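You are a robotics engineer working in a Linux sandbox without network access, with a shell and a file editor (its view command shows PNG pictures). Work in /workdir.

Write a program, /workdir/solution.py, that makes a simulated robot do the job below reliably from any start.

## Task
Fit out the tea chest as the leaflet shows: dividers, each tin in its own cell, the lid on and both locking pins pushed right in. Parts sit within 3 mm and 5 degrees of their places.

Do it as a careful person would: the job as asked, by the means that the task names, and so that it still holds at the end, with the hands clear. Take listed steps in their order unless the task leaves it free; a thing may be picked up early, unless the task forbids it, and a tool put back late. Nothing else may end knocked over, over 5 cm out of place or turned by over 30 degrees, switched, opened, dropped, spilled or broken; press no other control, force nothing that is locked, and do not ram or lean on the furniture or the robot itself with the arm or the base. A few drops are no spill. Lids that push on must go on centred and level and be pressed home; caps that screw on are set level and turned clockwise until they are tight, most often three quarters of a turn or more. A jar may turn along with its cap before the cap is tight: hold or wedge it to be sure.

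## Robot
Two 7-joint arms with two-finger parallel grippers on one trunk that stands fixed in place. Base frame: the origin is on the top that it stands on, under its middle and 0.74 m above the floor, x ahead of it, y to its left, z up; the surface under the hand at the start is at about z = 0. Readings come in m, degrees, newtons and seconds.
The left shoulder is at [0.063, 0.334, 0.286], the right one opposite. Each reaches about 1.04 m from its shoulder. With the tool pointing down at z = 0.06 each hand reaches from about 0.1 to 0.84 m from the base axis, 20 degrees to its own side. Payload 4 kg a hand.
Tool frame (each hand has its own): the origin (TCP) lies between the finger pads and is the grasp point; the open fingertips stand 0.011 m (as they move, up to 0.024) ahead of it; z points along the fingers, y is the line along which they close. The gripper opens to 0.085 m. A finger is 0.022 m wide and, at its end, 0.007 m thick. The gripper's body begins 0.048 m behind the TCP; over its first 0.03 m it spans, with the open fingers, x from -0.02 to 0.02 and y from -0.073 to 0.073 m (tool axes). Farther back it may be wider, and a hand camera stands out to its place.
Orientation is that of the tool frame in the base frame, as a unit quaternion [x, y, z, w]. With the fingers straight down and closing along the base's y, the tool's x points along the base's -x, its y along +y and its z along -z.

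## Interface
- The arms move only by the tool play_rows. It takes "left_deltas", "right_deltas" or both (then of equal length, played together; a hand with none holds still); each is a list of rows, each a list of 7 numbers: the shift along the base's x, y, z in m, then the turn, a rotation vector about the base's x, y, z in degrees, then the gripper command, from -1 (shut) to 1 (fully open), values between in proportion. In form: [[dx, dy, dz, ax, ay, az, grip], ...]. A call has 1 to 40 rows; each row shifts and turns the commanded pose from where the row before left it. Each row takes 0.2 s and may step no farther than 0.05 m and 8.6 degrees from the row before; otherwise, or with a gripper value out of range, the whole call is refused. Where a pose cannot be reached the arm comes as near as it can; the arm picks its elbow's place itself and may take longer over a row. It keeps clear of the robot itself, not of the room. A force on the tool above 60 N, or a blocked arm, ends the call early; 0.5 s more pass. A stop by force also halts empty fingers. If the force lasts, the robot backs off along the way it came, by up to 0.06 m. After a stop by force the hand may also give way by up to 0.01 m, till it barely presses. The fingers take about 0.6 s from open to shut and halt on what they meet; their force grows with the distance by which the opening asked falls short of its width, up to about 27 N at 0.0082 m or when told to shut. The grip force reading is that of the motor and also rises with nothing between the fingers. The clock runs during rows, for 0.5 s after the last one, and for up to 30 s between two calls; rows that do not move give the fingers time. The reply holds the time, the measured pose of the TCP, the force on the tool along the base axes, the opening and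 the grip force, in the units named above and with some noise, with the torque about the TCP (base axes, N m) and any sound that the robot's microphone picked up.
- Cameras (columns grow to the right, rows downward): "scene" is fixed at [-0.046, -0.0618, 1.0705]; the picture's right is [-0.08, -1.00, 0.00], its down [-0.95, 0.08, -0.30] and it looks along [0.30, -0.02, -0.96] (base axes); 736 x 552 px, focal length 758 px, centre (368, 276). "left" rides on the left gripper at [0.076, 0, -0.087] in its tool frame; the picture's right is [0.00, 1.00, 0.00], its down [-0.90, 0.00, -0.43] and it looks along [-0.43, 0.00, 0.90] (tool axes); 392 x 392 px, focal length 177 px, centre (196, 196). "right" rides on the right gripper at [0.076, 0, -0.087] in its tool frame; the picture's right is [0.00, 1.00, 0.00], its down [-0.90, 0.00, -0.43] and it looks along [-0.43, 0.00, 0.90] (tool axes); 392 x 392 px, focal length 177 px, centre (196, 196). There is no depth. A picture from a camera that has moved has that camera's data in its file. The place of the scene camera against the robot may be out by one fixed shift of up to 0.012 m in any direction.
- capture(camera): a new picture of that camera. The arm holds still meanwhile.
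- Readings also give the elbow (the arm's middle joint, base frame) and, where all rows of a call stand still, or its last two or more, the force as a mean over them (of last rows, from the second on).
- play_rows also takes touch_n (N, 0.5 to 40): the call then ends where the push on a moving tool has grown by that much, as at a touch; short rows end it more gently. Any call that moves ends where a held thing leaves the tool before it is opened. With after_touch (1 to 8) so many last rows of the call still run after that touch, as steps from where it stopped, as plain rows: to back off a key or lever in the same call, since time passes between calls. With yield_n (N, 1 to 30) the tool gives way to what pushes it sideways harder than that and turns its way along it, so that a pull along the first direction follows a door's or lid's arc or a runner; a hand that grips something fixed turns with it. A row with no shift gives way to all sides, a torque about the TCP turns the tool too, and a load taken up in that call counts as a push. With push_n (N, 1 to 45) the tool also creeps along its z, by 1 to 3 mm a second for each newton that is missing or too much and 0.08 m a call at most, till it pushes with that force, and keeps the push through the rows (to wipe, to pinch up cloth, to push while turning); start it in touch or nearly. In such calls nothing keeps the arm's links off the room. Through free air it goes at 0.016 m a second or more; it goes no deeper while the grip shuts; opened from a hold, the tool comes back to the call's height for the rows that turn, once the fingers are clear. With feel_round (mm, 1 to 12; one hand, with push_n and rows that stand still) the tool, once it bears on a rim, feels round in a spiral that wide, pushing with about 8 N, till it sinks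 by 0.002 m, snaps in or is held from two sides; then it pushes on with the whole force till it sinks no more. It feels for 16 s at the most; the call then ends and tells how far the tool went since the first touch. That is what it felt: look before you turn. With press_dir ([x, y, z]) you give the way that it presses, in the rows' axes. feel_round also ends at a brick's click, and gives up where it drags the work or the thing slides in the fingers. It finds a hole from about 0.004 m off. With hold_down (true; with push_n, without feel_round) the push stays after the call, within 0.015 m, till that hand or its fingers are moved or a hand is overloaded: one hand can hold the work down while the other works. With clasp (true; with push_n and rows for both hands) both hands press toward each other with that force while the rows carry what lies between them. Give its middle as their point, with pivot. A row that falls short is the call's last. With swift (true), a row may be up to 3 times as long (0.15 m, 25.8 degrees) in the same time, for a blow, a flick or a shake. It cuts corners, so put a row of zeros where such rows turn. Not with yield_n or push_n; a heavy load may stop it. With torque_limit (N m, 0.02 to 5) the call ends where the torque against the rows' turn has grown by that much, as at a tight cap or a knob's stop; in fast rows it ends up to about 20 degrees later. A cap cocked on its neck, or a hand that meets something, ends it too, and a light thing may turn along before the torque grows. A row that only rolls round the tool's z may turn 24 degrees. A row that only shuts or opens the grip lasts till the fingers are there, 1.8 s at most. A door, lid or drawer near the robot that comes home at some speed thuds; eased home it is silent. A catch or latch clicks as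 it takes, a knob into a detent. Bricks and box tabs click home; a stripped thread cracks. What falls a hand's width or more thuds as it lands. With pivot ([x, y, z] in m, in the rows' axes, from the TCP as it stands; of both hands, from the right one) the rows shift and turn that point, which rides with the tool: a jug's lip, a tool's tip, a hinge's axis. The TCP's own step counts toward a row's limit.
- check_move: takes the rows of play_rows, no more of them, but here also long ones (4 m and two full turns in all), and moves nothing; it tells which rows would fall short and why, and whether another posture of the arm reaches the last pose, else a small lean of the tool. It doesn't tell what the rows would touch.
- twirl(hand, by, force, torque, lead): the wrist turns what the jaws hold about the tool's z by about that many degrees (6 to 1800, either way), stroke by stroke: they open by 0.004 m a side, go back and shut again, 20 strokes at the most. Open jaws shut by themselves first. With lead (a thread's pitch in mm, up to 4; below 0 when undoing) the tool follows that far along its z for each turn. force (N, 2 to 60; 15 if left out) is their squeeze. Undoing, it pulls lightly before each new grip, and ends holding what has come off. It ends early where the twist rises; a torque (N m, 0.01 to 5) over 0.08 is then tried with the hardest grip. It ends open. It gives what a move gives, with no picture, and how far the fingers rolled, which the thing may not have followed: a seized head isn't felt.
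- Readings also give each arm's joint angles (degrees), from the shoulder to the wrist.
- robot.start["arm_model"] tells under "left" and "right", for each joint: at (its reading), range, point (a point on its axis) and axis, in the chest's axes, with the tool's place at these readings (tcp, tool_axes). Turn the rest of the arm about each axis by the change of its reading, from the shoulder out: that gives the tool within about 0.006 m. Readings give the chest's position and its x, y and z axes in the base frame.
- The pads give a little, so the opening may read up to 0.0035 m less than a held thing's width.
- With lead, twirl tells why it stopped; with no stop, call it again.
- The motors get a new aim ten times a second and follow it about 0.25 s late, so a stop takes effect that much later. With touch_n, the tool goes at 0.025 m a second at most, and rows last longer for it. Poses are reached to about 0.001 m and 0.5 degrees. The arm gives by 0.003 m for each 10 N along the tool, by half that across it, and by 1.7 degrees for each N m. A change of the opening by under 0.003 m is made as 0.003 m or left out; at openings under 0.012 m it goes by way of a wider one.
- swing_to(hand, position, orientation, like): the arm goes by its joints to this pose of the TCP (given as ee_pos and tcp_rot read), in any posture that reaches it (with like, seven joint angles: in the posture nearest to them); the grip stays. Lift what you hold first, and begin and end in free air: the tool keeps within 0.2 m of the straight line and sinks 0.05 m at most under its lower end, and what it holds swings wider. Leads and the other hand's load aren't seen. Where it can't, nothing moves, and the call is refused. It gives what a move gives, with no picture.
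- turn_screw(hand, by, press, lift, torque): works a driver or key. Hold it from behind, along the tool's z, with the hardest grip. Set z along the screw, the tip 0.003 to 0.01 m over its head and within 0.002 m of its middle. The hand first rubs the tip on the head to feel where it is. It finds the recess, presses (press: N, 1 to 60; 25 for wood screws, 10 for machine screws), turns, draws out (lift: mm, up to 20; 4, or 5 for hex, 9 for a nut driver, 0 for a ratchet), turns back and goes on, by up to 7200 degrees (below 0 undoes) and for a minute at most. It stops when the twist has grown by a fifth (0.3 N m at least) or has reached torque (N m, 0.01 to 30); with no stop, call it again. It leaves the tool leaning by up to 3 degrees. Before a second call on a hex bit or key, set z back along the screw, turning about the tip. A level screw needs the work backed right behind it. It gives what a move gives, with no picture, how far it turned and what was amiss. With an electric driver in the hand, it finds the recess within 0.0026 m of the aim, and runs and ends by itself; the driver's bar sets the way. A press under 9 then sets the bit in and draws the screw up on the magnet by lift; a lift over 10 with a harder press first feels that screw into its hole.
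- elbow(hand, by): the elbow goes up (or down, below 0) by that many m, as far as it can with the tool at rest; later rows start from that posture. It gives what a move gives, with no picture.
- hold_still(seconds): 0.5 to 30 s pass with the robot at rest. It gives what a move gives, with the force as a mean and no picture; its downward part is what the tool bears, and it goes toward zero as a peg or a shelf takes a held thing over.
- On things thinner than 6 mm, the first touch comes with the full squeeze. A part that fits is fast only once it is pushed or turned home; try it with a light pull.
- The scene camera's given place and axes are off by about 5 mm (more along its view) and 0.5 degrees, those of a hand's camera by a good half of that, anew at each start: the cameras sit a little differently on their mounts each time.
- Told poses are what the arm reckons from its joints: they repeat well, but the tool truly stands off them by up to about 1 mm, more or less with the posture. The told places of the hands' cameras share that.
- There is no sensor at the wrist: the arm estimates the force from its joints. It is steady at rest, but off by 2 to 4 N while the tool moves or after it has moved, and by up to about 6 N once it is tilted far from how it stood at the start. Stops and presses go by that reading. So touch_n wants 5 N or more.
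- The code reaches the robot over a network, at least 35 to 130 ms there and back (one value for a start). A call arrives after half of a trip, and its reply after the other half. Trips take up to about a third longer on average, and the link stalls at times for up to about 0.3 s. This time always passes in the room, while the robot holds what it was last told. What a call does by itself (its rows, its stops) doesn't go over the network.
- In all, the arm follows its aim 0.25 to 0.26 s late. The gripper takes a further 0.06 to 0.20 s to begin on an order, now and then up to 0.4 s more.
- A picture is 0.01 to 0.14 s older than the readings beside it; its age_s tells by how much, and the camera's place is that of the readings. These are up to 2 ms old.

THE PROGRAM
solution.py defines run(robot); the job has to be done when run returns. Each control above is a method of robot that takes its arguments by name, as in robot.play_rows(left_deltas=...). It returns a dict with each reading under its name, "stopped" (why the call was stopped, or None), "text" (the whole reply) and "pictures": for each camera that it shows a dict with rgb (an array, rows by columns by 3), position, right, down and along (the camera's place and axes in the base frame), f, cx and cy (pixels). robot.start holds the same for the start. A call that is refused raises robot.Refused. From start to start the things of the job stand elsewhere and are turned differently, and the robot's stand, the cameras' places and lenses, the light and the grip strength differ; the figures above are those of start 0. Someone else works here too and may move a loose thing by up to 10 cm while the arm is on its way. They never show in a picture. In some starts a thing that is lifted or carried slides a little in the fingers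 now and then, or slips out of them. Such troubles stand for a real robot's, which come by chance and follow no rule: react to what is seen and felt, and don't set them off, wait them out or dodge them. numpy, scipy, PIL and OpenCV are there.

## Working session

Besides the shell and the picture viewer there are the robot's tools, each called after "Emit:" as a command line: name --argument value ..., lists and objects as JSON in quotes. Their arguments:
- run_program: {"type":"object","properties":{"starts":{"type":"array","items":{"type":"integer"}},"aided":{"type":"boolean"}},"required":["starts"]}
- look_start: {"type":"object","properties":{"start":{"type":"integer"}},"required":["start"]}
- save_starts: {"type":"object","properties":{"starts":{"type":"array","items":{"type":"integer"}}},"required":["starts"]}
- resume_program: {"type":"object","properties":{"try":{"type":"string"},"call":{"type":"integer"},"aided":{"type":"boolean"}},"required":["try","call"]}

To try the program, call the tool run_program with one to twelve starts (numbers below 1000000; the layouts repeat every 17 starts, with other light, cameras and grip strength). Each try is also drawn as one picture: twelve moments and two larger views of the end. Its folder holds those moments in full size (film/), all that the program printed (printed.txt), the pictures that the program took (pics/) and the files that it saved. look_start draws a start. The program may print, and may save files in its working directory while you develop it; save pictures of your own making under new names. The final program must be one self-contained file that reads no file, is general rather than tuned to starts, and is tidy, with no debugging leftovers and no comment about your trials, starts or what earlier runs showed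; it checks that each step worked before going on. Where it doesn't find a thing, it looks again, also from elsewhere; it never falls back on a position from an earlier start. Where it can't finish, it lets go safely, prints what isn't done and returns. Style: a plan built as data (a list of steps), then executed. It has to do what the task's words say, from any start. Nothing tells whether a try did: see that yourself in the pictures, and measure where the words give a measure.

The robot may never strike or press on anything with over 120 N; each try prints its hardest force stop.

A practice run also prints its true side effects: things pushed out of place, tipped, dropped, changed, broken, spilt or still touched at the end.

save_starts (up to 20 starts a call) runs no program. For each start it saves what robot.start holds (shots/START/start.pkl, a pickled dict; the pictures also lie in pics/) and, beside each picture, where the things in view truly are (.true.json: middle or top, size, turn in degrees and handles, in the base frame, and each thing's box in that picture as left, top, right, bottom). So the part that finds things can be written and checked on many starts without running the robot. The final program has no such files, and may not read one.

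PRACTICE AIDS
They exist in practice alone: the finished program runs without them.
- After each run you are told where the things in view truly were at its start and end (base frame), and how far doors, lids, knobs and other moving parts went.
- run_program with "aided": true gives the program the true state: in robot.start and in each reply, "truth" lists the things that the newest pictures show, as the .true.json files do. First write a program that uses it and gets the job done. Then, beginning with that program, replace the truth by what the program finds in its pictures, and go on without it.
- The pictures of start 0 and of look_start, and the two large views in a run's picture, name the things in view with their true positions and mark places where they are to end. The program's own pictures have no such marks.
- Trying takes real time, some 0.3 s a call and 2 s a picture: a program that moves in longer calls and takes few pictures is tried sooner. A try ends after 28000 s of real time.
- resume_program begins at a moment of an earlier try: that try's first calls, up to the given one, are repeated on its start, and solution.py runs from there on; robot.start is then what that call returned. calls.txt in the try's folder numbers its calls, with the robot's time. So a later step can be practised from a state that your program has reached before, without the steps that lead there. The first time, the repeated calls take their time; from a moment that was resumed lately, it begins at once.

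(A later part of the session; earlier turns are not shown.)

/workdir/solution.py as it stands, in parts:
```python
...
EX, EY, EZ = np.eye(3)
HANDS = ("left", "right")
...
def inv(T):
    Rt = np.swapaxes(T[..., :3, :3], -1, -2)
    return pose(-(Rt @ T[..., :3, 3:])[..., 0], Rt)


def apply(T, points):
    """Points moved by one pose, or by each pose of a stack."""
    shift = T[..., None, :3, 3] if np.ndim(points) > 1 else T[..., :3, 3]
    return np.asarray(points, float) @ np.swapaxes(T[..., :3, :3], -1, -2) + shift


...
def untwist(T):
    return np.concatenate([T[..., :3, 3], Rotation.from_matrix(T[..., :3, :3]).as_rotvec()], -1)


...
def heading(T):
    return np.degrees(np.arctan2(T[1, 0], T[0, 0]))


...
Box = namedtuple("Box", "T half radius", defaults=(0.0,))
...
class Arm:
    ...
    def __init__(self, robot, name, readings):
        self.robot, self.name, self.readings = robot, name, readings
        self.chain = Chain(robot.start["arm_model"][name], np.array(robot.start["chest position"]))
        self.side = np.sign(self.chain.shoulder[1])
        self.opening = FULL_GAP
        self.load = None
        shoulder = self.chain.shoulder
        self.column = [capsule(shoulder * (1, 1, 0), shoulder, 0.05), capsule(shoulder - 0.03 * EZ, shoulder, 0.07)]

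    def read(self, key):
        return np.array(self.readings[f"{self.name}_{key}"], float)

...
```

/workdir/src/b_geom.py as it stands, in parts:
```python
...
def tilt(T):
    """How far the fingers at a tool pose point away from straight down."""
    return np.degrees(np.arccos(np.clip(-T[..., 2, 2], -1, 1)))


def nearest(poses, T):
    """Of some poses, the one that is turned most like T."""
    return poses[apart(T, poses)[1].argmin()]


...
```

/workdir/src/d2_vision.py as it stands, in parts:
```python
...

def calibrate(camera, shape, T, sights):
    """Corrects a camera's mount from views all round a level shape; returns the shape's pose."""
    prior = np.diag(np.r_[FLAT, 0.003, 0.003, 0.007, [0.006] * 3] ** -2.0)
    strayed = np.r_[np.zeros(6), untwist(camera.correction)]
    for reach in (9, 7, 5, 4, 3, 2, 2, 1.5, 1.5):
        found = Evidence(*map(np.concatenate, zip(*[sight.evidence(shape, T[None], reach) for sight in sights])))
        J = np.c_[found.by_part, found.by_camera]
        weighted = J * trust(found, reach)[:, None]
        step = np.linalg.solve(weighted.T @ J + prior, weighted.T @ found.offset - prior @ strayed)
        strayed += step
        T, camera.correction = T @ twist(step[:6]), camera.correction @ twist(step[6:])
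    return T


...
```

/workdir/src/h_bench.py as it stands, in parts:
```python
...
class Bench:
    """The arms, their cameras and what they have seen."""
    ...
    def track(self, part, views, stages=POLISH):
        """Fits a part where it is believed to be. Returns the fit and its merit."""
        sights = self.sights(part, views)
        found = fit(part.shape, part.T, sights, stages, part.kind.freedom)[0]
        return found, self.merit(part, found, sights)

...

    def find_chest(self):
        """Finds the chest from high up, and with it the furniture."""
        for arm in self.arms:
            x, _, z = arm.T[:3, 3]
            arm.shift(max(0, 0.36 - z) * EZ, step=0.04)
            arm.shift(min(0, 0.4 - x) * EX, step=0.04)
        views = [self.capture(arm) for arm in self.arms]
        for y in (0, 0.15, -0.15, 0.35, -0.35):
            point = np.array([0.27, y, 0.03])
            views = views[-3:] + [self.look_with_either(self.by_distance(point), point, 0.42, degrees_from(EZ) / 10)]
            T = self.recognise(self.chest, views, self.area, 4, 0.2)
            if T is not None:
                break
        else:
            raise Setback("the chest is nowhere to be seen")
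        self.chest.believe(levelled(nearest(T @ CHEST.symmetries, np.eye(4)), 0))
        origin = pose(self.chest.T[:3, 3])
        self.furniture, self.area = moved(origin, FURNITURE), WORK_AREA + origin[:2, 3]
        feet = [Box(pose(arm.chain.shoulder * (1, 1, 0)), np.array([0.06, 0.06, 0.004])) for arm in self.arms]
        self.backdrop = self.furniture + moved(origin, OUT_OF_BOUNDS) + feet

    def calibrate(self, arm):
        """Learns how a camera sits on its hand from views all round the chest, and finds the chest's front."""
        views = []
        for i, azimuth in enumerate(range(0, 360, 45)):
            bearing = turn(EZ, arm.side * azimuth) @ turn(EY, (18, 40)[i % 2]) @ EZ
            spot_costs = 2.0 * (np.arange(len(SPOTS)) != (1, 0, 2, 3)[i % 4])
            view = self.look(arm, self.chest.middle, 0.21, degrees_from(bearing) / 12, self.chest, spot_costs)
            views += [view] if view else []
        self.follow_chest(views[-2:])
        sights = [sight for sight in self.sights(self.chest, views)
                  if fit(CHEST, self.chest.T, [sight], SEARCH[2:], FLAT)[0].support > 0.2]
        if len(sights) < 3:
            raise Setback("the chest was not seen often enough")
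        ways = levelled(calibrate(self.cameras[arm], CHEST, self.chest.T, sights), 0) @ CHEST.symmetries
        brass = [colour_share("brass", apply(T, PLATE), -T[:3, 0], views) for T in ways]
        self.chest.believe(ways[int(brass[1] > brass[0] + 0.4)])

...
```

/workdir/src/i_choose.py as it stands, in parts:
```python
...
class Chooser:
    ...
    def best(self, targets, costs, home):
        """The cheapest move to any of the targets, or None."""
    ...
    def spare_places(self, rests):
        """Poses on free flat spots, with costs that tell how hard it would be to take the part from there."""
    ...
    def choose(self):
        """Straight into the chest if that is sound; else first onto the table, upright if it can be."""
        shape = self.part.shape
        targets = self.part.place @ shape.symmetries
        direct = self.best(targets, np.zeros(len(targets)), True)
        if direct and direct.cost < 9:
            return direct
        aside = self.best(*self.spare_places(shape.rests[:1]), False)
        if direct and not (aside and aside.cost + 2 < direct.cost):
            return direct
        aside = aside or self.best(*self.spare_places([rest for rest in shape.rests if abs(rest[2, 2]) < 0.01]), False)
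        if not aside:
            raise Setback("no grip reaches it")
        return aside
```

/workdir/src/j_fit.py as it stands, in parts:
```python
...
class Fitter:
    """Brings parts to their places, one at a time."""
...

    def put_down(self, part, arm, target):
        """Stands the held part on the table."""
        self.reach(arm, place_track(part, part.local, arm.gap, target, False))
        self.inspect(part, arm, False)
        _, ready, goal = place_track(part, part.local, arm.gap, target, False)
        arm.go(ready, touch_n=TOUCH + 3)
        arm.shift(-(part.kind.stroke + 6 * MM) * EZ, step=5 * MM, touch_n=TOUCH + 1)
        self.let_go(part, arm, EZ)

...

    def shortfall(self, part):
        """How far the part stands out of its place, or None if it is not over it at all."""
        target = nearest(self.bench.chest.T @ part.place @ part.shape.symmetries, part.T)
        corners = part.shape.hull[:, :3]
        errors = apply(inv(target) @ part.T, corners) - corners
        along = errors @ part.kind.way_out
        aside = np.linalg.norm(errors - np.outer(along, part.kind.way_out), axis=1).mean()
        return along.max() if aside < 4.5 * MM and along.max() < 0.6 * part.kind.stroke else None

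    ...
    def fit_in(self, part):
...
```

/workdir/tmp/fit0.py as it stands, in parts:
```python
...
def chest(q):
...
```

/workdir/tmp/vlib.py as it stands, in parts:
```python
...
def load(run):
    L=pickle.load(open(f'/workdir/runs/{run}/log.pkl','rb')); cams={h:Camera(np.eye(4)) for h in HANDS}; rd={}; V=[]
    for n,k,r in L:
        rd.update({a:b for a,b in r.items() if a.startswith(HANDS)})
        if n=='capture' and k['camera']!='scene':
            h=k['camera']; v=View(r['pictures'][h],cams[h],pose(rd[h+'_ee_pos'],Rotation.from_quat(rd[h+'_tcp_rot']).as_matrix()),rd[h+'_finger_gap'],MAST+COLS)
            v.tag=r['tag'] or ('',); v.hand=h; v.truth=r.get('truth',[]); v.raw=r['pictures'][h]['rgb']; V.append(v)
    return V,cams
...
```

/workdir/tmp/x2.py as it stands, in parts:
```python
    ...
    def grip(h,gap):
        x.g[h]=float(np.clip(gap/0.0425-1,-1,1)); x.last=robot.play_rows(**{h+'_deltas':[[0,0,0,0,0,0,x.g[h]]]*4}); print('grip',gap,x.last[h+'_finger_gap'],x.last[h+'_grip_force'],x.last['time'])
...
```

```bash
cd /workdir; cat tmp/vlib.py tmp/p1.py tmp/p2.py tmp/p3.py tmp/rec.py tmp/sheet.py; python3 tmp/tab.py | head -60
```

```text
import sys,pickle,time,glob
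sys.path.insert(0,'/workdir/tmp')
for _f in sorted(glob.glob('/workdir/src/*.py')): exec(compile(open(_f).read(),_f,'exec'))
from mont import mont
np.set_printoptions(precision=2,suppress=True,linewidth=200)
RUNS=['004_start0']+[f'005_start{i}' for i in (1,2,4,6,8,10,13,16)]
COLS=[capsule((.06,s*.33,0),(.06,s*.33,.29),.05) for s in (1,-1)]
def load(run):
    L=pickle.load(open(f'/workdir/runs/{run}/log.pkl','rb')); cams={h:Camera(np.eye(4)) for h in HANDS}; rd={}; V=[]
    for n,k,r in L:
        rd.update({a:b for a,b in r.items() if a.startswith(HANDS)})
        if n=='capture' and k['camera']!='scene':
            h=k['camera']; v=View(r['pictures'][h],cams[h],pose(rd[h+'_ee_pos'],Rotation.from_quat(rd[h+'_tcp_rot']).as_matrix()),rd[h+'_finger_gap'],MAST+COLS)
            v.tag=r['tag'] or ('',); v.hand=h; v.truth=r.get('truth',[]); v.raw=r['pictures'][h]['rgb']; V.append(v)
    return V,cams
def draw(v,items,sc=1,col=(0,255,255),depths=None):
    im=cv2.resize(np.clip(v.rgb**.8*170,0,255).astype(np.uint8),None,fx=sc,fy=sc,interpolation=cv2.INTER_CUBIC)
    if depths is not None: im[cv2.Canny(cv2.resize((depths<.16).astype(np.uint8)*255,None,fx=sc,fy=sc),50,100)>0]=(255,0,255)
    for shape,T in items:
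        e=shape.edges; eye=apply(inv(T),v.T[:3,3]); f=np.einsum('mi,mki->mk',eye-e.points,e.faces)>0; ok=(f[:,0]!=f[:,1])|(f[:,0]&~e.smooth)
        if len(shape.solids)>1: ok&=~hidden(e.points,eye,shape.solids)
        a,z=v.project(apply(T,e.points-e.tangents*e.lengths[:,None]*.3)); b,_=v.project(apply(T,e.points+e.tangents*e.lengths[:,None]*.3)); ok&=z>.02
        for p,q in zip(a[ok],b[ok]): cv2.line(im,tuple((((p+.5)*sc-.5)*16).astype(int).tolist()),tuple((((q+.5)*sc-.5)*16).astype(int).tolist()),col,1,cv2.LINE_AA,4)
    return im
def desc(T): return f'{T[:3,3]*1000} y{heading(T):.1f} t{np.degrees(np.arccos(np.clip(T[2,2],-1,1))):.1f}'
from vlib import *
import json
CAL=pickle.load(open('/workdir/tmp/cal.pkl','rb'))
class Fake:
    class Refused(Exception): pass
def world(s,sign=1):
    r=Fake(); r.start=pickle.load(open(f'/workdir/shots/{s}/start.pkl','rb')); b=Bench(r); T={}
    for c in ['scene','left','right']:
        for t in json.load(open(f'/workdir/shots/{s}/pics/000_{c}.true.json'))['things']: T[(t['name'],tuple(t['centre']))]=t
    L=list(T.values()); div=np.mean([t['centre'] for t in L if 'divider' in t['name']],0)
    cx=min((.2336,.2836,.3336),key=lambda x:abs(x-div[0])); cy=min(np.arange(-.175,.13,.05),key=lambda y:abs(y-div[1]-.236))
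    o=pose((cx,cy,0)); b.chest.believe(o); b.furniture,b.area=moved(o,FURNITURE),WORK_AREA+o[:2,3]; b.backdrop=b.furniture+moved(o,OUT_OF_BOUNDS)
    run=[r for r in RUNS if r.endswith(f'start{s}')]
    for p in b.parts:
        key={'long':'long divider','short':'short divider'}.get(p.name.split()[1] if ' ' in p.name else '',None) or ('chest lid' if p.name=='lid' else 'locking pin' if p.name.endswith(' pin') else p.colour+' tea tin')
        t=[t for t in L if t['name']==key]
        if not t: continue
        t=t[0]; L.remove(t); c=np.array(t['centre']); R=turn(EZ,t['yaw'])
        if p.name=='lid': p.believe(pose([*c[:2],.009],R@turn(EZ,90)))
        elif p.kind is TEA_TIN and t['tilt']:
            if t['tilt']==90: P=pose(c,R@(turn(EX,90*sign) if c[2]<.021 else turn(EZ,90)@turn(EY,90*sign)))
            else: P=pose(c,R@turn(EX,t['tilt']*sign))
            if run and t['tilt']!=90: P=CAL[run[0],p.colour]; P=P if P[2,2]>0 else P@pose(R=turn(EX,180))
            p.believe(P)
        else: p.believe(pose(c,R))
    b.fixtures=[x for p in b.parts if p.boxes for x in moved(p.T,p.kind.holder)]
    g=grid(*b.area,.02); mats=[block((-125,110,-9),(125,430,9)),block((-125,-420,-9),(160,-120,9))]
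    g=g[g[:,0]<cx+.14]; d=least_distance(moved(o,[Box(m.T,m.half+[0,0,1]) for m in mats]),g); b.flat=np.r_[g[d>.048],g[d<-.048]+.009*EZ]; b.flat=b.flat[least_distance(b.things(),b.flat)>.01]
    for a in b.arms: a.readings[a.name+'_joint angles']=a.parked
    return b
if __name__=='__main__':
  for s in (map(int,sys.argv[2:]) if sys.argv[2:] else range(17)):
    b=world(s,int(sys.argv[1])); out=[]; t0=time.time()
    for p in b.parts:
        if not p.boxes: out.append(p.name+'?'); continue
        txt=p.colour[:3]+':'
        for k in range(4):
            try: m=Chooser(b,p,[]).choose()
            except Setback as e: txt+='FAIL'; break
            Q=b.chest.T@m.target if m.home else m.target
            txt+=f"{m.arm.name[0].upper()}{tilt(p.T@m.grip.T):.0f}/{tilt(Q@m.grip.T):.0f}"+(f"d{m.drop*1000:.0f}" if m.drop else '')+(f"({m.cost:.0f})" if m.cost>4.5 else '')+('' if m.home else '>')
            if m.home: break
            p.believe(Q)
        p.believe(b.chest.T@p.place,b.chest); out.append(txt)
    print(s,f'{time.time()-t0:.0f}s',' '.join(out),flush=True)
from p1 import *
def upto(s,name,sign=1):
    b=world(s,sign)
    for p in b.parts:
        if p.name==name: return b,p
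        if p.boxes: p.believe(b.chest.T@p.place,b.chest)
def why(b,p,maxtilt=78,n=14):
    rows=[]; th=b.things()+b.fixtures
    for g in p.kind.grips:
        G=p.T@g.T
        if tilt(G)>maxtilt: continue
        op=g.width+p.kind.openings[-1]; tr=pick_track(p,g,op)
        low=lowest(G,hand_balls(g.width)); room=room_for(G@pose(np.outer([0,-.012,-.025,-.04],EZ)),hand_balls(op),th).min()
        for a in b.arms:
            w=b.walls(a,True); rows.append((low>.01,room>.002,np.isfinite(a.postures(tr[None],w)[1][0]),room_for(tr,hand_balls(op),w+a.column).min()>.005,a.name,round(tilt(G)),round(low*1e3),round(room*1e3,1),round(room_for(tr,hand_balls(op),w+a.column).min()*1e3,1)))
    rows.sort(key=lambda r:(-sum(r[:4]),r[5])); print(p.name,desc(p.T),'ok',sum(sum(r[:4])==4 for r in rows),'of',len(rows))
    for r in rows[:n]: print('  ',''.join('+' if x else '-' for x in r[:4]),*r[4:])
if __name__=='__main__':
    b,p=upto(0,'left pin'); g=p.kind.grips
    for x in g:
        G=b.chest.T@p.place@x.T; B=hand_balls(x.width+LET_GO); P=apply(G,B[:,:3]); d=least_distance(b.things(p),P)-B[:,3]; print(x.cost,round(d.min()*1e3,1),B[d.argmin()]*1000)
    for s,n in ((8,'orange tin'),(8,'purple tin'),(15,'red tin')): why(*upto(s,n),n=7)
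    b,p=upto(15,'green tin'); c=Chooser(b,p,[]); T,k=c.spare_places(); print(np.unique(np.round(T[k<5][:,:2,3]*1000),axis=0),b.chest.T[:3,3])
from p2 import *
for s,n in ((6,'green tin'),(12,'white tin'),(15,'red tin')):
    b,p=upto(s,n,-1); why(b,p,n=4); c=Chooser(b,p,[]); T,k=c.spare_places([r for r in TIN.rests if abs(r[2,2])<.01]); print(len(T),np.isfinite(k).sum(),np.unique(np.round(T[:,:2,3]*100),axis=0).tolist())


import pickle, os, time as _time, traceback
class Recorder:
    def __init__(s, robot):
        s.r=robot; s.start=robot.start; s.Refused=robot.Refused; s.log=[('start',{},robot.start)]; s.tag=None
    def __getattr__(s,name):
        def f(**kw):
            t=_time.time()
            try: r=getattr(s.r,name)(**kw)
            except s.Refused as e:
                s.log.append((name,kw,{'refused':str(e)})); print('REFUSED',name,str(e)[:200]); raise
            r=dict(r); r['tag']=s.tag; r['real']=_time.time()-t
            s.log.append((name,kw,r))
            if r.get('stopped'): print('   [%d] stopped:'%(len(s.log)-1),r['stopped'][:160])
            return r
        return f
    def save(s): pickle.dump(s.log,open('log.pkl','wb'))
import sys,pickle; sys.path.insert(0,'/workdir/tmp')
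from mont import mont
L=pickle.load(open(sys.argv[1]+'/log.pkl','rb'))
ims=[r['pictures'][k['camera']]['rgb'][:280] for n,k,r in L if n=='capture' and k['camera']!='scene']
a,b=(int(sys.argv[2]),int(sys.argv[3])) if len(sys.argv)>2 else (0,99)
mont(ims[a:b],'/workdir/tmp/a.png',int(sys.argv[4]) if len(sys.argv)>4 else 8,float(sys.argv[5]) if len(sys.argv)>5 else .5); print(len(ims), sum(r.get('real',0) for n,k,r in L if n=='capture'),sum(r.get('real',0) for n,k,r in L))
== 0 cam [-0.046  -0.0618  1.0705] 758 hf 176.7 176.7 L [0.5824, -0.0562, 0.2663] R [0.4008, -0.471, 0.3533] sh [0.06, 0.33, -0.1283] [-0.0001, -0.0001, 0.2857]
black 68,-452,32 y83; blue 300,5,19 y2 T90; lid 356,214,44 y-88; green 116,64,32 y-15; pin 403,-330,19 y91; pin 404,-388,19 y-89; long 213,-365,29 y-89; long 258,-364,29 y-89; orange 65,132,32 y180; pink 356,69,41 y-88; purple 421,71,41 y-88; red 379,-479,41 y-53; short 303,-364,29 y-89; short 348,-363,29 y-89; white 85,225,32 y-60; yellow 309,-477,41 y170
== 1 cam [0.0241 0.1208 1.1027] 585 hf 176.7 176.7 L [0.4505, 0.091, 0.2768] R [0.451, -0.3031, 0.2574] sh [0.06, 0.33, -0.1283] [0.0, 0.0002, 0.2858]
black 252,-356,41 y-87; blue 321,226,41 y-86; lid 382,375,44 y-86; green 204,250,37 y21 T14; pin 423,-172,19 y93; pin 426,-230,19 y-87; long 235,-213,29 y-87; long 280,-211,29 y-87; orange 249,327,41 y-86; pink 397,185,37 y-58 T16; purple 459,211,41 y12; red 452,-373,41 y-111; short 325,-209,29 y-87; short 370,-207,29 y-87; white 163,350,32 y152; yellow 332,-352,41 y-87
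== 2 cam [-0.0017 -0.1418  1.1359] 675 hf 176.7 176.7 L [0.4273, 0.1688, 0.3089] R [0.4336, -0.1515, 0.342] sh [0.06, 0.33, -0.1283] [0.0001, -0.0, 0.286]
black 194,-266,36 y-147 T12; blue 318,286,41 y-12; lid 424,460,44 y-70; green 158,295,32 y44; pin 452,-191,19 y-98; pin 460,-133,19 y82; long 267,-139,29 y-98; long 312,-145,29 y-98; orange 259,401,41 y-2; pink 403,280,41 y-88; purple 468,281,41 y-88; red 494,-370,19 y84 T90; short 356,-151,29 y-98; short 401,-157,29 y-98; white 255,498,41 y84; yellow 356,-347,38 y131 T18
== 3 cam [-0.4452  1.0041  1.2123] 758 hf 176.7 176.7 L [0.4587, -0.0313, 0.3607] R [0.4774, -0.5814, 0.2678] sh [0.06, 0.33, -0.1283] [0.0, -0.0001, 0.2857]
black 59,-512,32 y-38; blue 324,5,41 y-90; lid 394,150,44 y-90; cruet stand 617,-560,43 y-77; green 231,42,41 y-90; pin 459,-455,19 y-91; pin 460,-397,19 y89; long 270,-424,29 y-91; long 315,-426,29 y-91; orange 90,20,32 y120; pink 389,5,41 y-90; purple 476,5,41 y-94; red 436,-571,41 y-91; short 360,-427,29 y-91; short 405,-428,29 y-91; yellow 338,-592,41 y-73
== 4 cam [0.0233 0.0588 1.1039] 538 hf 176.7 176.7 L [0.4597, -0.0026, 0.3607] R [0.4385, -0.4193, 0.3584] sh [0.06, 0.33, -0.1283] [0.0001, 0.0, 0.2858]
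black 136,-409,36 y20 T14; blue 259,158,41 y28; lid 344,300,44 y-90; green 83,163,32 y-160; pin 374,-218,19 y93; pin 377,-276,19 y-87; long 186,-259,29 y-87; long 231,-257,29 y-87; orange 154,277,36 y-159 T16; pink 339,155,41 y-90; purple 417,130,41 y-146; red 389,-397,41 y-60; short 276,-255,29 y-87; short 321,-252,29 y-87; white 46,232,32 y-71; yellow 283,-397,41 y-87
== 5 cam [-0.0632  0.4277  1.3705] 750 hf 176.7 176.7 L [0.4689, 0.2752, 0.2777] R [0.4383, -0.1388, 0.2974] sh [0.06, 0.33, -0.1283] [0.0, -0.0003, 0.2857]
black 239,-247,41 y-53; blue 332,326,41 y-91; lid 403,470,44 y-91; green 267,346,41 y-91; pin 440,-66,19 y92; pin 442,-124,19 y-88; long 251,-105,29 y-88; long 296,-104,29 y-88; orange 159,334,32 y20; pink 397,325,41 y-91; purple 464,282,38 y117 T19; red 441,-187,41 y32; short 341,-102,29 y-88; short 386,-100,29 y-88; white 94,473,32 y101; yellow 332,-227,41 y143
== 6 cam [-0.4031  0.9275  1.0717] 758 hf 176.7 176.7 L [0.4079, 0.2108, 0.3164] R [0.4475, -0.1061, 0.2752] sh [0.06, 0.33, -0.1283] [0.0001, 0.0, 0.2858]
black 232,-262,41 y114; blue 294,308,41 y-171; lid 397,537,44 y-96; green 167,291,19 y109 T90; pin 423,-81,19 y94; pin 427,-139,19 y-86; long 236,-125,29 y-86; long 281,-122,29 y-86; orange 210,407,38 y25 T24; pink 389,305,41 y-90; purple 461,286,41 y31; red 464,-310,37 y-74 T17; short 325,-119,29 y-86; short 370,-117,29 y-86; white 240,594,32 y59; yellow 334,-262,41 y-86
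== 7 cam [-0.069  -0.3707  0.997 ] 706 hf 176.7 176.7 L [0.4826, 0.2507, 0.2673] R [0.4246, -0.1764, 0.3538] sh [0.06, 0.33, -0.1283] [0.0, -0.0001, 0.2855]
black 248,-247,41 y-94; blue 289,296,41 y-94; lid 419,470,44 y125; green 230,329,41 y-102; pin 436,-143,19 y-94; pin 440,-86,19 y86; long 248,-104,29 y-94; long 293,-107,29 y-94; orange 172,426,32 y38; pink 361,296,41 y-66; purple 468,292,41 y-155; red 469,-309,37 y-29 T18; short 338,-110,29 y-94; short 383,-114,29 y-94; white 170,497,32 y-174; yellow 304,-268,41 y-15
== 8 cam [-0.0701  0.011   1.1444] 614 hf 176.7 176.7 L [0.3694, -0.07, 0.3603] R [0.4948, -0.5334, 0.3129] sh [0.06, 0.33, -0.1283] [-0.0, -0.0, 0.2859]
black 156,-438,41 y-146; blue 224,105,41 y-90; lid 294,250,44 y-90; green 146,126,41 y-169; pin 352,-343,19 y-92; pin 354,-285,19 y88; long 163,-311,29 y-92; long 208,-312,29 y-92; orange 68,221,19 y-80 T90; pink 294,47,35 y179 T39; purple 405,112,34 y-70 T44; red 363,-399,41 y33; short 253,-314,29 y-92; short 298,-315,29 y-92; white 1,211,32 y-22; yellow 220,-491,41 y-88
== 9 cam [-0.0952  0.0978  1.1619] 668 hf 176.7 176.7 L [0.4599, 0.0124, 0.3605] R [0.4799, -0.4574, 0.3251] sh [0.06, 0.33, -0.1283] [0.0, -0.0001, 0.2857]
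black -25,-238,32 y66; blue 236,173,37 y-138 T17; lid 307,362,44 y-90; green 171,239,41 y-90; leaflet 521,48,133 y-91; pin 359,-186,19 y94; pin 363,-244,19 y-86; long 172,-233,29 y-86; long 217,-229,29 y-86; orange 95,230,32 y-8; pink 301,218,41 y-90; purple 384,210,41 y100; red 382,-380,41 y46; short 262,-226,29 y-86; short 307,-222,29 y-86; yellow 276,-324,41 y-172
== 10 cam [-0.4463  0.9325  1.4168] 758 hf 176.7 176.7 L [0.5487, 0.3543, 0.2549] R [0.4498, -0.0953, 0.3115] sh [0.06, 0.33, -0.1283] [-0.0001, -0.0001, 0.2857]
black 91,-205,32 y167; blue 324,305,41 y-90; lid 394,450,44 y-90; green 230,321,41 y149; pin 457,-125,19 y-92; pin 459,-67,19 y88; long 268,-92,29 y-92; long 313,-94,29 y-92; orange 268,405,41 y14; pink 389,305,41 y-90; purple 454,305,41 y-90; red 450,-204,41 y169; short 358,-95,29 y-92; short 403,-97,29 y-92; white 205,500,36 y174 T14; yellow 353,-238,41 y-92
== 11 cam [-0.0597 -0.3664  0.9367] 612 hf 176.7 176.7 L [0.437, 0.1427, 0.2748] R [0.4828, -0.2504, 0.3199] sh [0.06, 0.33, -0.1283] [-0.0, 0.0001, 0.2857]
black 241,-326,41 y127; blue 324,205,41 y-90; lid 408,383,44 y-112; green 167,245,32 y92; pin 430,-224,19 y-90; pin 431,-167,19 y90; long 241,-197,29 y-90; long 286,-198,29 y-90; orange 197,345,32 y-32; pink 389,205,41 y-90; purple 476,202,41 y-62; red 427,-314,41 y99; short 331,-198,29 y-90; short 376,-198,29 y-90; white 257,459,38 y121 T17; yellow 331,-325,41 y-130
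== 12 cam [ 0.0014 -0.6619  0.983 ] 684 hf 176.7 176.7 L [0.4574, -0.0455, 0.3608] R [0.401, -0.4819, 0.3506] sh [0.06, 0.33, -0.1283] [0.0001, 0.0001, 0.2859]
black 58,-431,32 y-8; blue 324,5,41 y-90; lid 370,166,44 y91; green 211,41,37 y-50 T15; pin 451,-437,19 y-92; pin 454,-379,19 y88; long 263,-404,29 y-92; long 307,-406,29 y-92; orange 127,98,32 y165; pink 389,5,41 y-90; purple 453,-24,41 y39; red 449,-540,41 y-135; short 352,-407,29 y-92; short 397,-409,29 y-92; white 196,283,19 y46 T90; yellow 347,-550,41 y-92
== 13 cam [ 0.0062 -0.0266  1.1134] 660 hf 176.7 176.7 L [0.457, 0.0493, 0.2639] R [0.4726, -0.269, 0.3404] sh [0.06, 0.33, -0.1283] [-0.0, 0.0003, 0.2859]
black 113,-209,32 y55; blue 318,233,41 y-32; lid 418,387,44 y-91; green 203,233,19 y-61 T90; pin 440,-222,19 y-90; pin 440,-164,19 y90; long 250,-197,29 y-90; long 295,-196,29 y-90; orange 133,247,32 y64; pink 410,242,41 y-91; purple 466,155,24 y92 T90; red 408,-365,41 y-57; short 340,-196,29 y-90; short 385,-196,29 y-90; white 262,422,41 y-163; yellow 321,-350,41 y-83
== 14 cam [-0.1814  0.3137  0.8969] 546 hf 176.7 176.7 L [0.4599, -0.0011, 0.36] R [0.4433, -0.608, 0.2748] sh [0.06, 0.33, -0.1283] [-0.0001, -0.0002, 0.2857]
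black 170,-499,32 y45; blue 329,16,41 y-89; lid 431,178,44 y23; green 263,35,41 y-89; pin 458,-392,19 y93; pin 461,-450,19 y-87; long 270,-433,29 y-87; long 315,-431,29 y-87; orange 154,63,32 y-14; pink 394,16,41 y-89; purple 466,-12,41 y13; red 482,-532,41 y28; short 360,-429,29 y-87; short 405,-427,29 y-87; white 99,197,32 y79; yellow 380,-538,41 y49
== 15 cam [-0.1251  0.0611  1.1756] 536 hf 176.7 176.7 L [0.3697, -0.0706, 0.3604] R [0.4121, -0.5838, 0.2951] sh [0.06, 0.33, -0.1283] [-0.0001, 0.0, 0.286]
black 69,-438,32 y50; blue 275,45,41 y-91; lid 348,188,44 y-91; green 133,97,19 y-124 T90; pin 405,-330,19 y94; pin 409,-388,19 y-86; long 218,-375,29 y-86; long 263,-372,29 y-86; orange 101,146,32 y-128; pink 340,43,41 y-91; purple 405,42,41 y-91; red 448,-590,19 y-144 T90; short 307,-369,29 y-86; short 352,-366,29 y-86; white 166,341,32 y2; yellow 344,-518,41 y90
== 16 cam [-0.0894  0.2838  0.948 ] 533 hf 176.7 176.7 L [0.5405, -0.0517, 0.2945] R [0.4769, -0.5382, 0.2604] sh [0.06, 0.33, -0.1283] [-0.0001, -0.0, 0.2857]
black 182,-514,35 y79 T17; blue 333,-44,38 y-103 T44; lid 418,155,44 y-92; green 131,42,32 y-127; pin 427,-376,19 y91; pin 428,-434,19 y-89; long 237,-411,29 y-89; long 282,-410,29 y-89; orange 145,116,32 y-13; pink 409,10,41 y-92; purple 484,20,41 y81; red 421,-575,41 y120; short 327,-410,29 y-89; short 372,-409,29 y-89; white 137,212,32 y-98; yellow 309,-587,41 y179
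```

```bash
cd /workdir; df -h . | tail -1; du -sh runs; ls runs/007_start0 | head -20; ls runs/007_start0/pics | head; ls runs/007_start0/pics | wc -l; head -5 runs/007_start0/calls.txt; python3 - <<'E'
import pickle
L=pickle.load(open('/workdir/runs/007_start0/log.pkl','rb'))
for n,k,r in L[1:60]:
    if n in('capture',): print({a:(b if a not in('pictures','truth') else '...') for a,b in r.items()}); print(r['truth'][:2]); print({a:b for a,b in r['pictures'][k['camera']].items() if a!='rgb'}); break
for n,k,r in L[1:160]:
    if n=='play_rows' and r['stopped']: print({a:(b if a not in('pictures','truth') else '...') for a,b in r.items()}); break
E
```

```text
/dev/vda        252G  2.0G   80G   3% /
528M	runs
calls.txt
dev.txt
film
film.png
log.pkl
pics
printed.txt
solution.py
000_left.json
000_left.png
000_right.json
000_right.png
000_scene.json
000_scene.png
012_left.json
012_left.png
020_left.json
020_left.png
82
1 1.9 s play_rows
2 2.7 s play_rows
3 5.8 s swing_to
4 7.4 s play_rows
5 13.7 s swing_to
{'stopped': None, 'text': 'taken', 'taken': '', 'truth': '...', 'pictures': '...', 'tag': ('pre',), 'real': 0.3495180606842041}
[{'name': 'long divider', 'centre': [0.213, -0.365, 0.029], 'size': [0.164, 0.005, 0.04], 'yaw': -89.0, 'tilt': 0, 'foot_top_z': [0.009, 0.049]}, {'name': 'short divider', 'centre': [0.303, -0.364, 0.029], 'size': [0.134, 0.005, 0.04], 'yaw': -89.0, 'tilt': 0, 'foot_top_z': [0.009, 0.049]}]
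{'position': array([ 0.2141, -0.4166,  0.1901]), 'right': array([-0.9999, -0.0156,  0.0026]), 'down': array([-0.0149,  0.9837,  0.1792]), 'along': array([-0.0053,  0.1791, -0.9838]), 'f': 176.7, 'cx': 196.0, 'cy': 196.0, 'age_s': 0.02}
{'stopped': "stopped in row 9 (left hand): the force on the tool changed by as much as was asked; the commanded pose now lies on the row's line, as far along as the tool got", 'text': "time: 37.0\nleft_ee_pos: [0.3055, -0.1254, 0.0583]\nleft_tcp_rot: [0.702, -0.701, 0.091, 0.091]\nleft_force: [-1.6, -0.9, -0.5]\nleft_torque: [-0.01, 0.01, 0.07]\nleft_finger_gap: 0.0043\nleft_grip_force: 23.9\nleft_joint angles: [53.6, 39.3, -4.6, 105.0, -12.6, 23.8, 44.0]\nleft_elbow: [0.222, 0.119, 0.6119]\nright_ee_pos: [0.4705, -0.3285, 0.8912]\nright_tcp_rot: [-0.208, 0.737, -0.175, 0.619]\nright_force: [2.3, -0.7, -2.4]\nright_torque: [-0.11, -0.36, 0.3]\nright_finger_gap: 0.0851\nright_grip_force: 0.0\nright_joint angles: [-1.3, -12.1, -0.6, 50.1, -0.9, 62.0, -148.0]\nright_elbow: [-0.0279, -0.3329, 0.6971]\nleft joints allow a turn about the tool's z of: [200.0, -270.0]\nchest position: [-0.0001, -0.0001, 0.2857]\nchest axes: [[1.0, 0.0, 0.0], [0.0, 1.0, 0.0], [0.0, 0.0, 1.0]]\nstopped in row 9 (left hand): the force on the tool changed by as much as was asked; the commanded pose now lies on the row's line, as far along as the tool got", 'time': 37.0, 'left_ee_pos': [0.3055, -0.1254, 0.0583], 'left_tcp_rot': [0.702, -0.701, 0.091, 0.091], 'left_force': [-1.6, -0.9, -0.5], 'left_torque': [-0.01, 0.01, 0.07], 'left_finger_gap': 0.0043, 'left_grip_force': 23.9, 'left_joint angles': [53.6, 39.3, -4.6, 105.0, -12.6, 23.8, 44.0], 'left_elbow': [0.222, 0.119, 0.6119], 'right_ee_pos': [0.4705, -0.3285, 0.8912], 'right_tcp_rot': [-0.208, 0.737, -0.175, 0.619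], 'right_force': [2.3, -0.7, -2.4], 'right_torque': [-0.11, -0.36, 0.3], 'right_finger_gap': 0.0851, 'right_grip_force': 0.0, 'right_joint angles': [-1.3, -12.1, -0.6, 50.1, -0.9, 62.0, -148.0], 'right_elbow': [-0.0279, -0.3329, 0.6971], "left joints allow a turn about the tool's z of": [200.0, -270.0], 'chest position': [-0.0001, -0.0001, 0.2857], 'chest axes': [[1.0, 0.0, 0.0], [0.0, 1.0, 0.0], [0.0, 0.0, 1.0]], 'stopped in row 9 (left hand)': "the force on the tool changed by as much as was asked; the commanded pose now lies on the row's line, as far along as the tool got", 'truth': '...', 'pictures': '...', 'tag': None, 'real': 3.7823824882507324}
```

```bash
cd /workdir; cat > tmp/dev.py <<'E'


# ======================= development harness (not part of the final program)
import pickle, os, time as _time, traceback, builtins, sys
np.set_printoptions(precision=1, suppress=True, linewidth=220)
class D:
    n=0; t=0.0; truth={}; out=None; bench=None; verbose=False; hook=None
def LOG(*a):
    D.out.write(f'[{D.n} {D.t:.0f}s c{_time.process_time():.0f}] '+' '.join(map(str,a))+'\n'); D.out.flush()
def DESC(T):
    if T is None: return 'None'
    return f'{T[:3,3]*1000} y{heading(T):.1f} t{np.degrees(np.arccos(np.clip(T[2,2],-1,1))):.1f}'
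def TRUE(part,T=None):
    T=part.T if T is None else T
    if T is None: return ''
    key='chest lid' if part.name=='lid' else 'locking pin' if part.name.endswith(' pin') else ' '.join(part.name.split()[1:]) if 'divider' in part.name else part.colour+' tea tin'
    c=[t for t in D.truth if t['name']==key]
    if not c: return ''
    mid=apply(T,np.array([0,0,.035]) if part.name=='lid' else np.array([.001,0,0]) if part.name.endswith(' pin') else np.zeros(3))
    t=min(c,key=lambda t:np.linalg.norm(np.array(t['centre'])-mid))
    return f"| truth d={(mid-t['centre'])*1000} y{t.get('yaw')} t{t.get('tilt')}"
class Recorder:
    def __init__(s, robot):
        s.r=robot; s.start=robot.start; s.Refused=robot.Refused; s.f=open('log.pkl','wb') if D.record else None
        s.put('start',{},robot.start); D.truth=robot.start.get('truth',[])
    def put(s,name,kw,r):
        if not s.f: return
        r={k:v for k,v in r.items() if k!='text' or name=='start' or r.get('stopped')}
        if r.get('pictures'): r['pictures']={c:{k:v for k,v in p.items() if k!='rgb'} for c,p in r['pictures'].items()}
        pickle.dump((name,kw,r),s.f); s.f.flush()
    def __getattr__(s,name):
        def f(**kw):
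            try: r=getattr(s.r,name)(**kw)
            except s.Refused as e:
                s.put(name,kw,{'refused':str(e)}); LOG('REFUSED',name,str(e)[:200]); raise
            D.n+=1; D.t=r.get('time',D.t); D.truth=r.get('truth',D.truth); s.put(name,kw,r)
            if r.get('stopped'):
                h=kw.get('hand') or ('left' if 'left_deltas' in kw else 'right')
                LOG('   stop:',r['stopped'].split(';')[0][:110],np.array(r[h+'_ee_pos'])*1000,'F',r[h+'_force'],'touch',kw.get('touch_n'))
            snd=[l for l in r.get('text','').split('\n') if 'sound' in l or 'hear' in l]
            if snd: LOG('   SOUND',snd)
            return r
        return f
def WRAP(cls,name,after=None,before=None):
    f=getattr(cls,name)
    def g(self,*a,**k):
        if before: before(self,*a,**k)
        r=f(self,*a,**k)
        if after: after(r,self,*a,**k)
        return r
    setattr(cls,name,g)
def SNAP(fitter,part):
    LOG('=====',part.name)
    if not D.record: return
    b=fitter.bench
    S=dict(n=D.n,parts=[(p.name,p.carrier is b.chest,p.local) for p in [b.chest]+b.parts],cams=[(c.mount,c.correction,c.greys) for c in b.cameras.values()],
           furniture=[tuple(x) for x in b.furniture],backdrop=[tuple(x) for x in b.backdrop],fixtures=[tuple(x) for x in b.fixtures],area=b.area,flat=b.flat,surveys=b.surveys,
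           arms=[a.opening for a in b.arms],readings=dict(b.arms[0].readings),start={k:v for k,v in b.robot.start.items() if k in('arm_model','chest position')},index=b.parts.index(part))
    pickle.dump(S,open(f'snap{D.n:04d}.pkl','wb'))
def RESTORE(robot,S):
    class R: pass
    fake=R(); fake.start={**S['readings'],**S['start'],'pictures':{h:dict(position=np.zeros(3),right=EX,down=EY,along=EZ) for h in HANDS}}
    b=Bench(fake); b.robot=robot
    for a,o,c,(m,co,g) in zip(b.arms,S['arms'],b.cameras.values(),S['cams']): a.robot=robot; a.opening=o; c.mount,c.correction,c.greys=m,co,g
    for p,(n,inch,loc) in zip([b.chest]+b.parts,S['parts']): p.carrier,p.local=(b.chest if inch else None),loc
    b.furniture,b.backdrop,b.fixtures=([Box(*x) for x in S[k]] for k in('furniture','backdrop','fixtures')); b.area,b.flat,b.surveys=S['area'],S['flat'],S['surveys']
    return b
def _chest(b): return 'chest '+DESC(b.chest.T)
def _init(r,b,robot): D.bench=b
WRAP(Bench,'__init__',_init)
WRAP(Bench,'find_chest',lambda r,b:LOG('find_chest',_chest(b)))
WRAP(Bench,'calibrate',lambda r,b,arm:LOG('calibrate',arm.name,untwist(b.cameras[arm].correction)[:3]*1000,np.round(np.degrees(untwist(b.cameras[arm].correction)[3:]),2).tolist(),_chest(b)))
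def _survey(r,b,**k):
    for p in b.parts:
        if p.carrier is None: LOG('  survey',p.name,DESC(p.T))
    LOG('  flat',len(b.flat))
WRAP(Bench,'survey',_survey)
WRAP(Bench,'look',lambda r,b,*a,**k:r is None and LOG('  look failed',a[0].name,a[1]*1000))
WRAP(Bench,'locate',lambda r,b,p:LOG('locate',DESC(p.T),len(r),'views merit %.2f'%b.track(p,r)[1],TRUE(p)))
WRAP(Bench,'follow_chest',lambda r,b,v:LOG('  follow',r,_chest(b)))
def _choose(m,c):
    Q=c.bench.chest.T@m.target if m.home else m.target
    LOG(f'choose {m.arm.name} cost {m.cost:.1f} tilts {tilt(c.part.T@m.grip.T):.0f}/{tilt(Q@m.grip.T):.0f} w{m.grip.width*1000:.0f} open{m.opening*1000:.0f} drop{m.drop*1000:.0f} home={m.home}',DESC(Q))
WRAP(Chooser,'choose',_choose)
WRAP(Fitter,'fit_in',before=SNAP,after=lambda r,f,p:LOG('fit_in',p.name,r))
WRAP(Fitter,'pick',lambda r,f,p,m,v:LOG('picked gap %.1f'%(m.arm.gap*1000),'held-nominal',untwist(m.grip.T@p.local)[:3]*1000,TRUE(p)))
def _pre(f,p,arm,w): D.before=p.local
def _insp(r,f,p,arm,w):
    x=untwist(p.local@inv(D.before)); LOG('  inspect',len(r),'views d(tool)',(p.local-D.before)[:3,3]*1000,np.degrees(x[3:]),'sup %.2f'%f.bench.track(p,r)[0].support,TRUE(p))
WRAP(Fitter,'inspect',_insp,_pre)
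WRAP(Fitter,'stroke',lambda r,f,arm,kind,goal,out,*a:LOG('  stroke',r,'tcp-goal',(arm.T[:3,3]-goal)*1000,'F',arm.read('force'),'gap %.1f'%(arm.gap*1000)))
def _short(r,f,p):
    tg=nearest(f.bench.chest.T@p.place@p.shape.symmetries,p.T); x=untwist(inv(tg)@p.T)
    if np.linalg.norm(x[:3])<.03: LOG('  shortfall',None if r is None else round(r*1000,1),x[:3]*1000,np.degrees(x[3:]),TRUE(p))
WRAP(Fitter,'shortfall',_short)
WRAP(Fitter,'confirm',lambda r,f,p,arm:LOG('confirm',r))
WRAP(Fitter,'press',before=lambda f,p:LOG('PRESS'))
WRAP(Fitter,'put_down',lambda r,f,p,arm,t:LOG('put_down',DESC(p.T),TRUE(p)))
WRAP(Fitter,'recover',before=lambda f,p,arm,o:LOG('RECOVER',repr(sys.exc_info()[1])))
def print(*a): LOG('PRINT',*a); builtins.print(*a)
_run=run
def run(robot):
    D.record=not hasattr(robot,'replay'); D.out=open('dev.txt','w') if D.record else sys.stdout
    r=Recorder(robot)
    try:
        if RESUME:
            S=pickle.load(open(RESUME,'rb')); D.n=S['n']; b=RESTORE(r,S); f=Fitter(b)
            for p in b.parts[S['index']:][:COUNT]:
                if not f.fit_in(p): break
        else: _run(r)
    except Exception:
        LOG(traceback.format_exc()); builtins.print(traceback.format_exc()[-300:])
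        if not D.record: raise
    builtins.print(f'calls {D.n} t {D.t:.0f} cpu {_time.process_time():.0f}')
E
cat > tmp/mk.sh <<'E'
#!/bin/bash
# mk.sh final | mk.sh dev [snapshot count]
cd /workdir
if [ "$1" = final ]; then cat src/*.py > solution.py
else cat src/*.py tmp/dev.py > solution.py; if [ -n "$2" ]; then echo "RESUME='/workdir/$2'; COUNT=${3:-99}" >> solution.py; else echo "RESUME=None" >> solution.py; fi; fi
python3 -c "exec(compile(open('solution.py').read(),'solution.py','exec'))" && wc -l solution.py
E
chmod +x tmp/mk.sh
python3 - <<'E'
import re
p='/workdir/src/i_choose.py'; s=open(p).read()
s=s.replace("""        aside = aside or self.best(*self.spare_places([rest for rest in shape.rests if abs(rest[2, 2]) < 0.01]), False)
""","""        lying = [rest @ way for rest in shape.rests if abs(rest[2, 2]) < 0.01 for way in shape.symmetries]
        aside = aside or self.best(*self.spare_places(lying), False)
""")
open(p,'w').write(s)
E
tmp/mk.sh dev; timeout 500 python3 tmp/p1.py -1 6 12 15
```

```text
1948 solution.py
6 11s map:L0/0 map:R0/0 map:R0/0 map:R0/0 red:R3/15 yel:L0/0 blu:R0/0 gre:R15/15>R60/30(7) ora:R36/30d4(8) bla:L0/0d12 pur:L15/15 pin:L0/0 whi:L0/0d12(5) wal:L0/0 ivo:R0/0 ivo:L0/0
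12 11s map:L15/15 map:R0/0 map:R0/0 map:R0/0 red:R0/0 yel:R0/0 blu:R0/0 gre:L15/0 ora:R0/0 bla:R30/30d16(9) pur:L0/0 pin:L0/0 whi:R0/0>L45/45>L0/0d12 wal:L0/0 ivo:R0/0 ivo:R0/0
15 13s map:L15/15 map:L15/15 map:L15/15 map:R0/0 red:R0/0>L45/45>L0/0 yel:R0/0 blu:L0/0 gre:L45/45>L0/0 ora:R0/0 bla:R45/45>R0/0d10 pur:L0/0 pin:L0/0 whi:R15/15d14(5) wal:R0/0 ivo:R0/0 ivo:R20/22(7)
```

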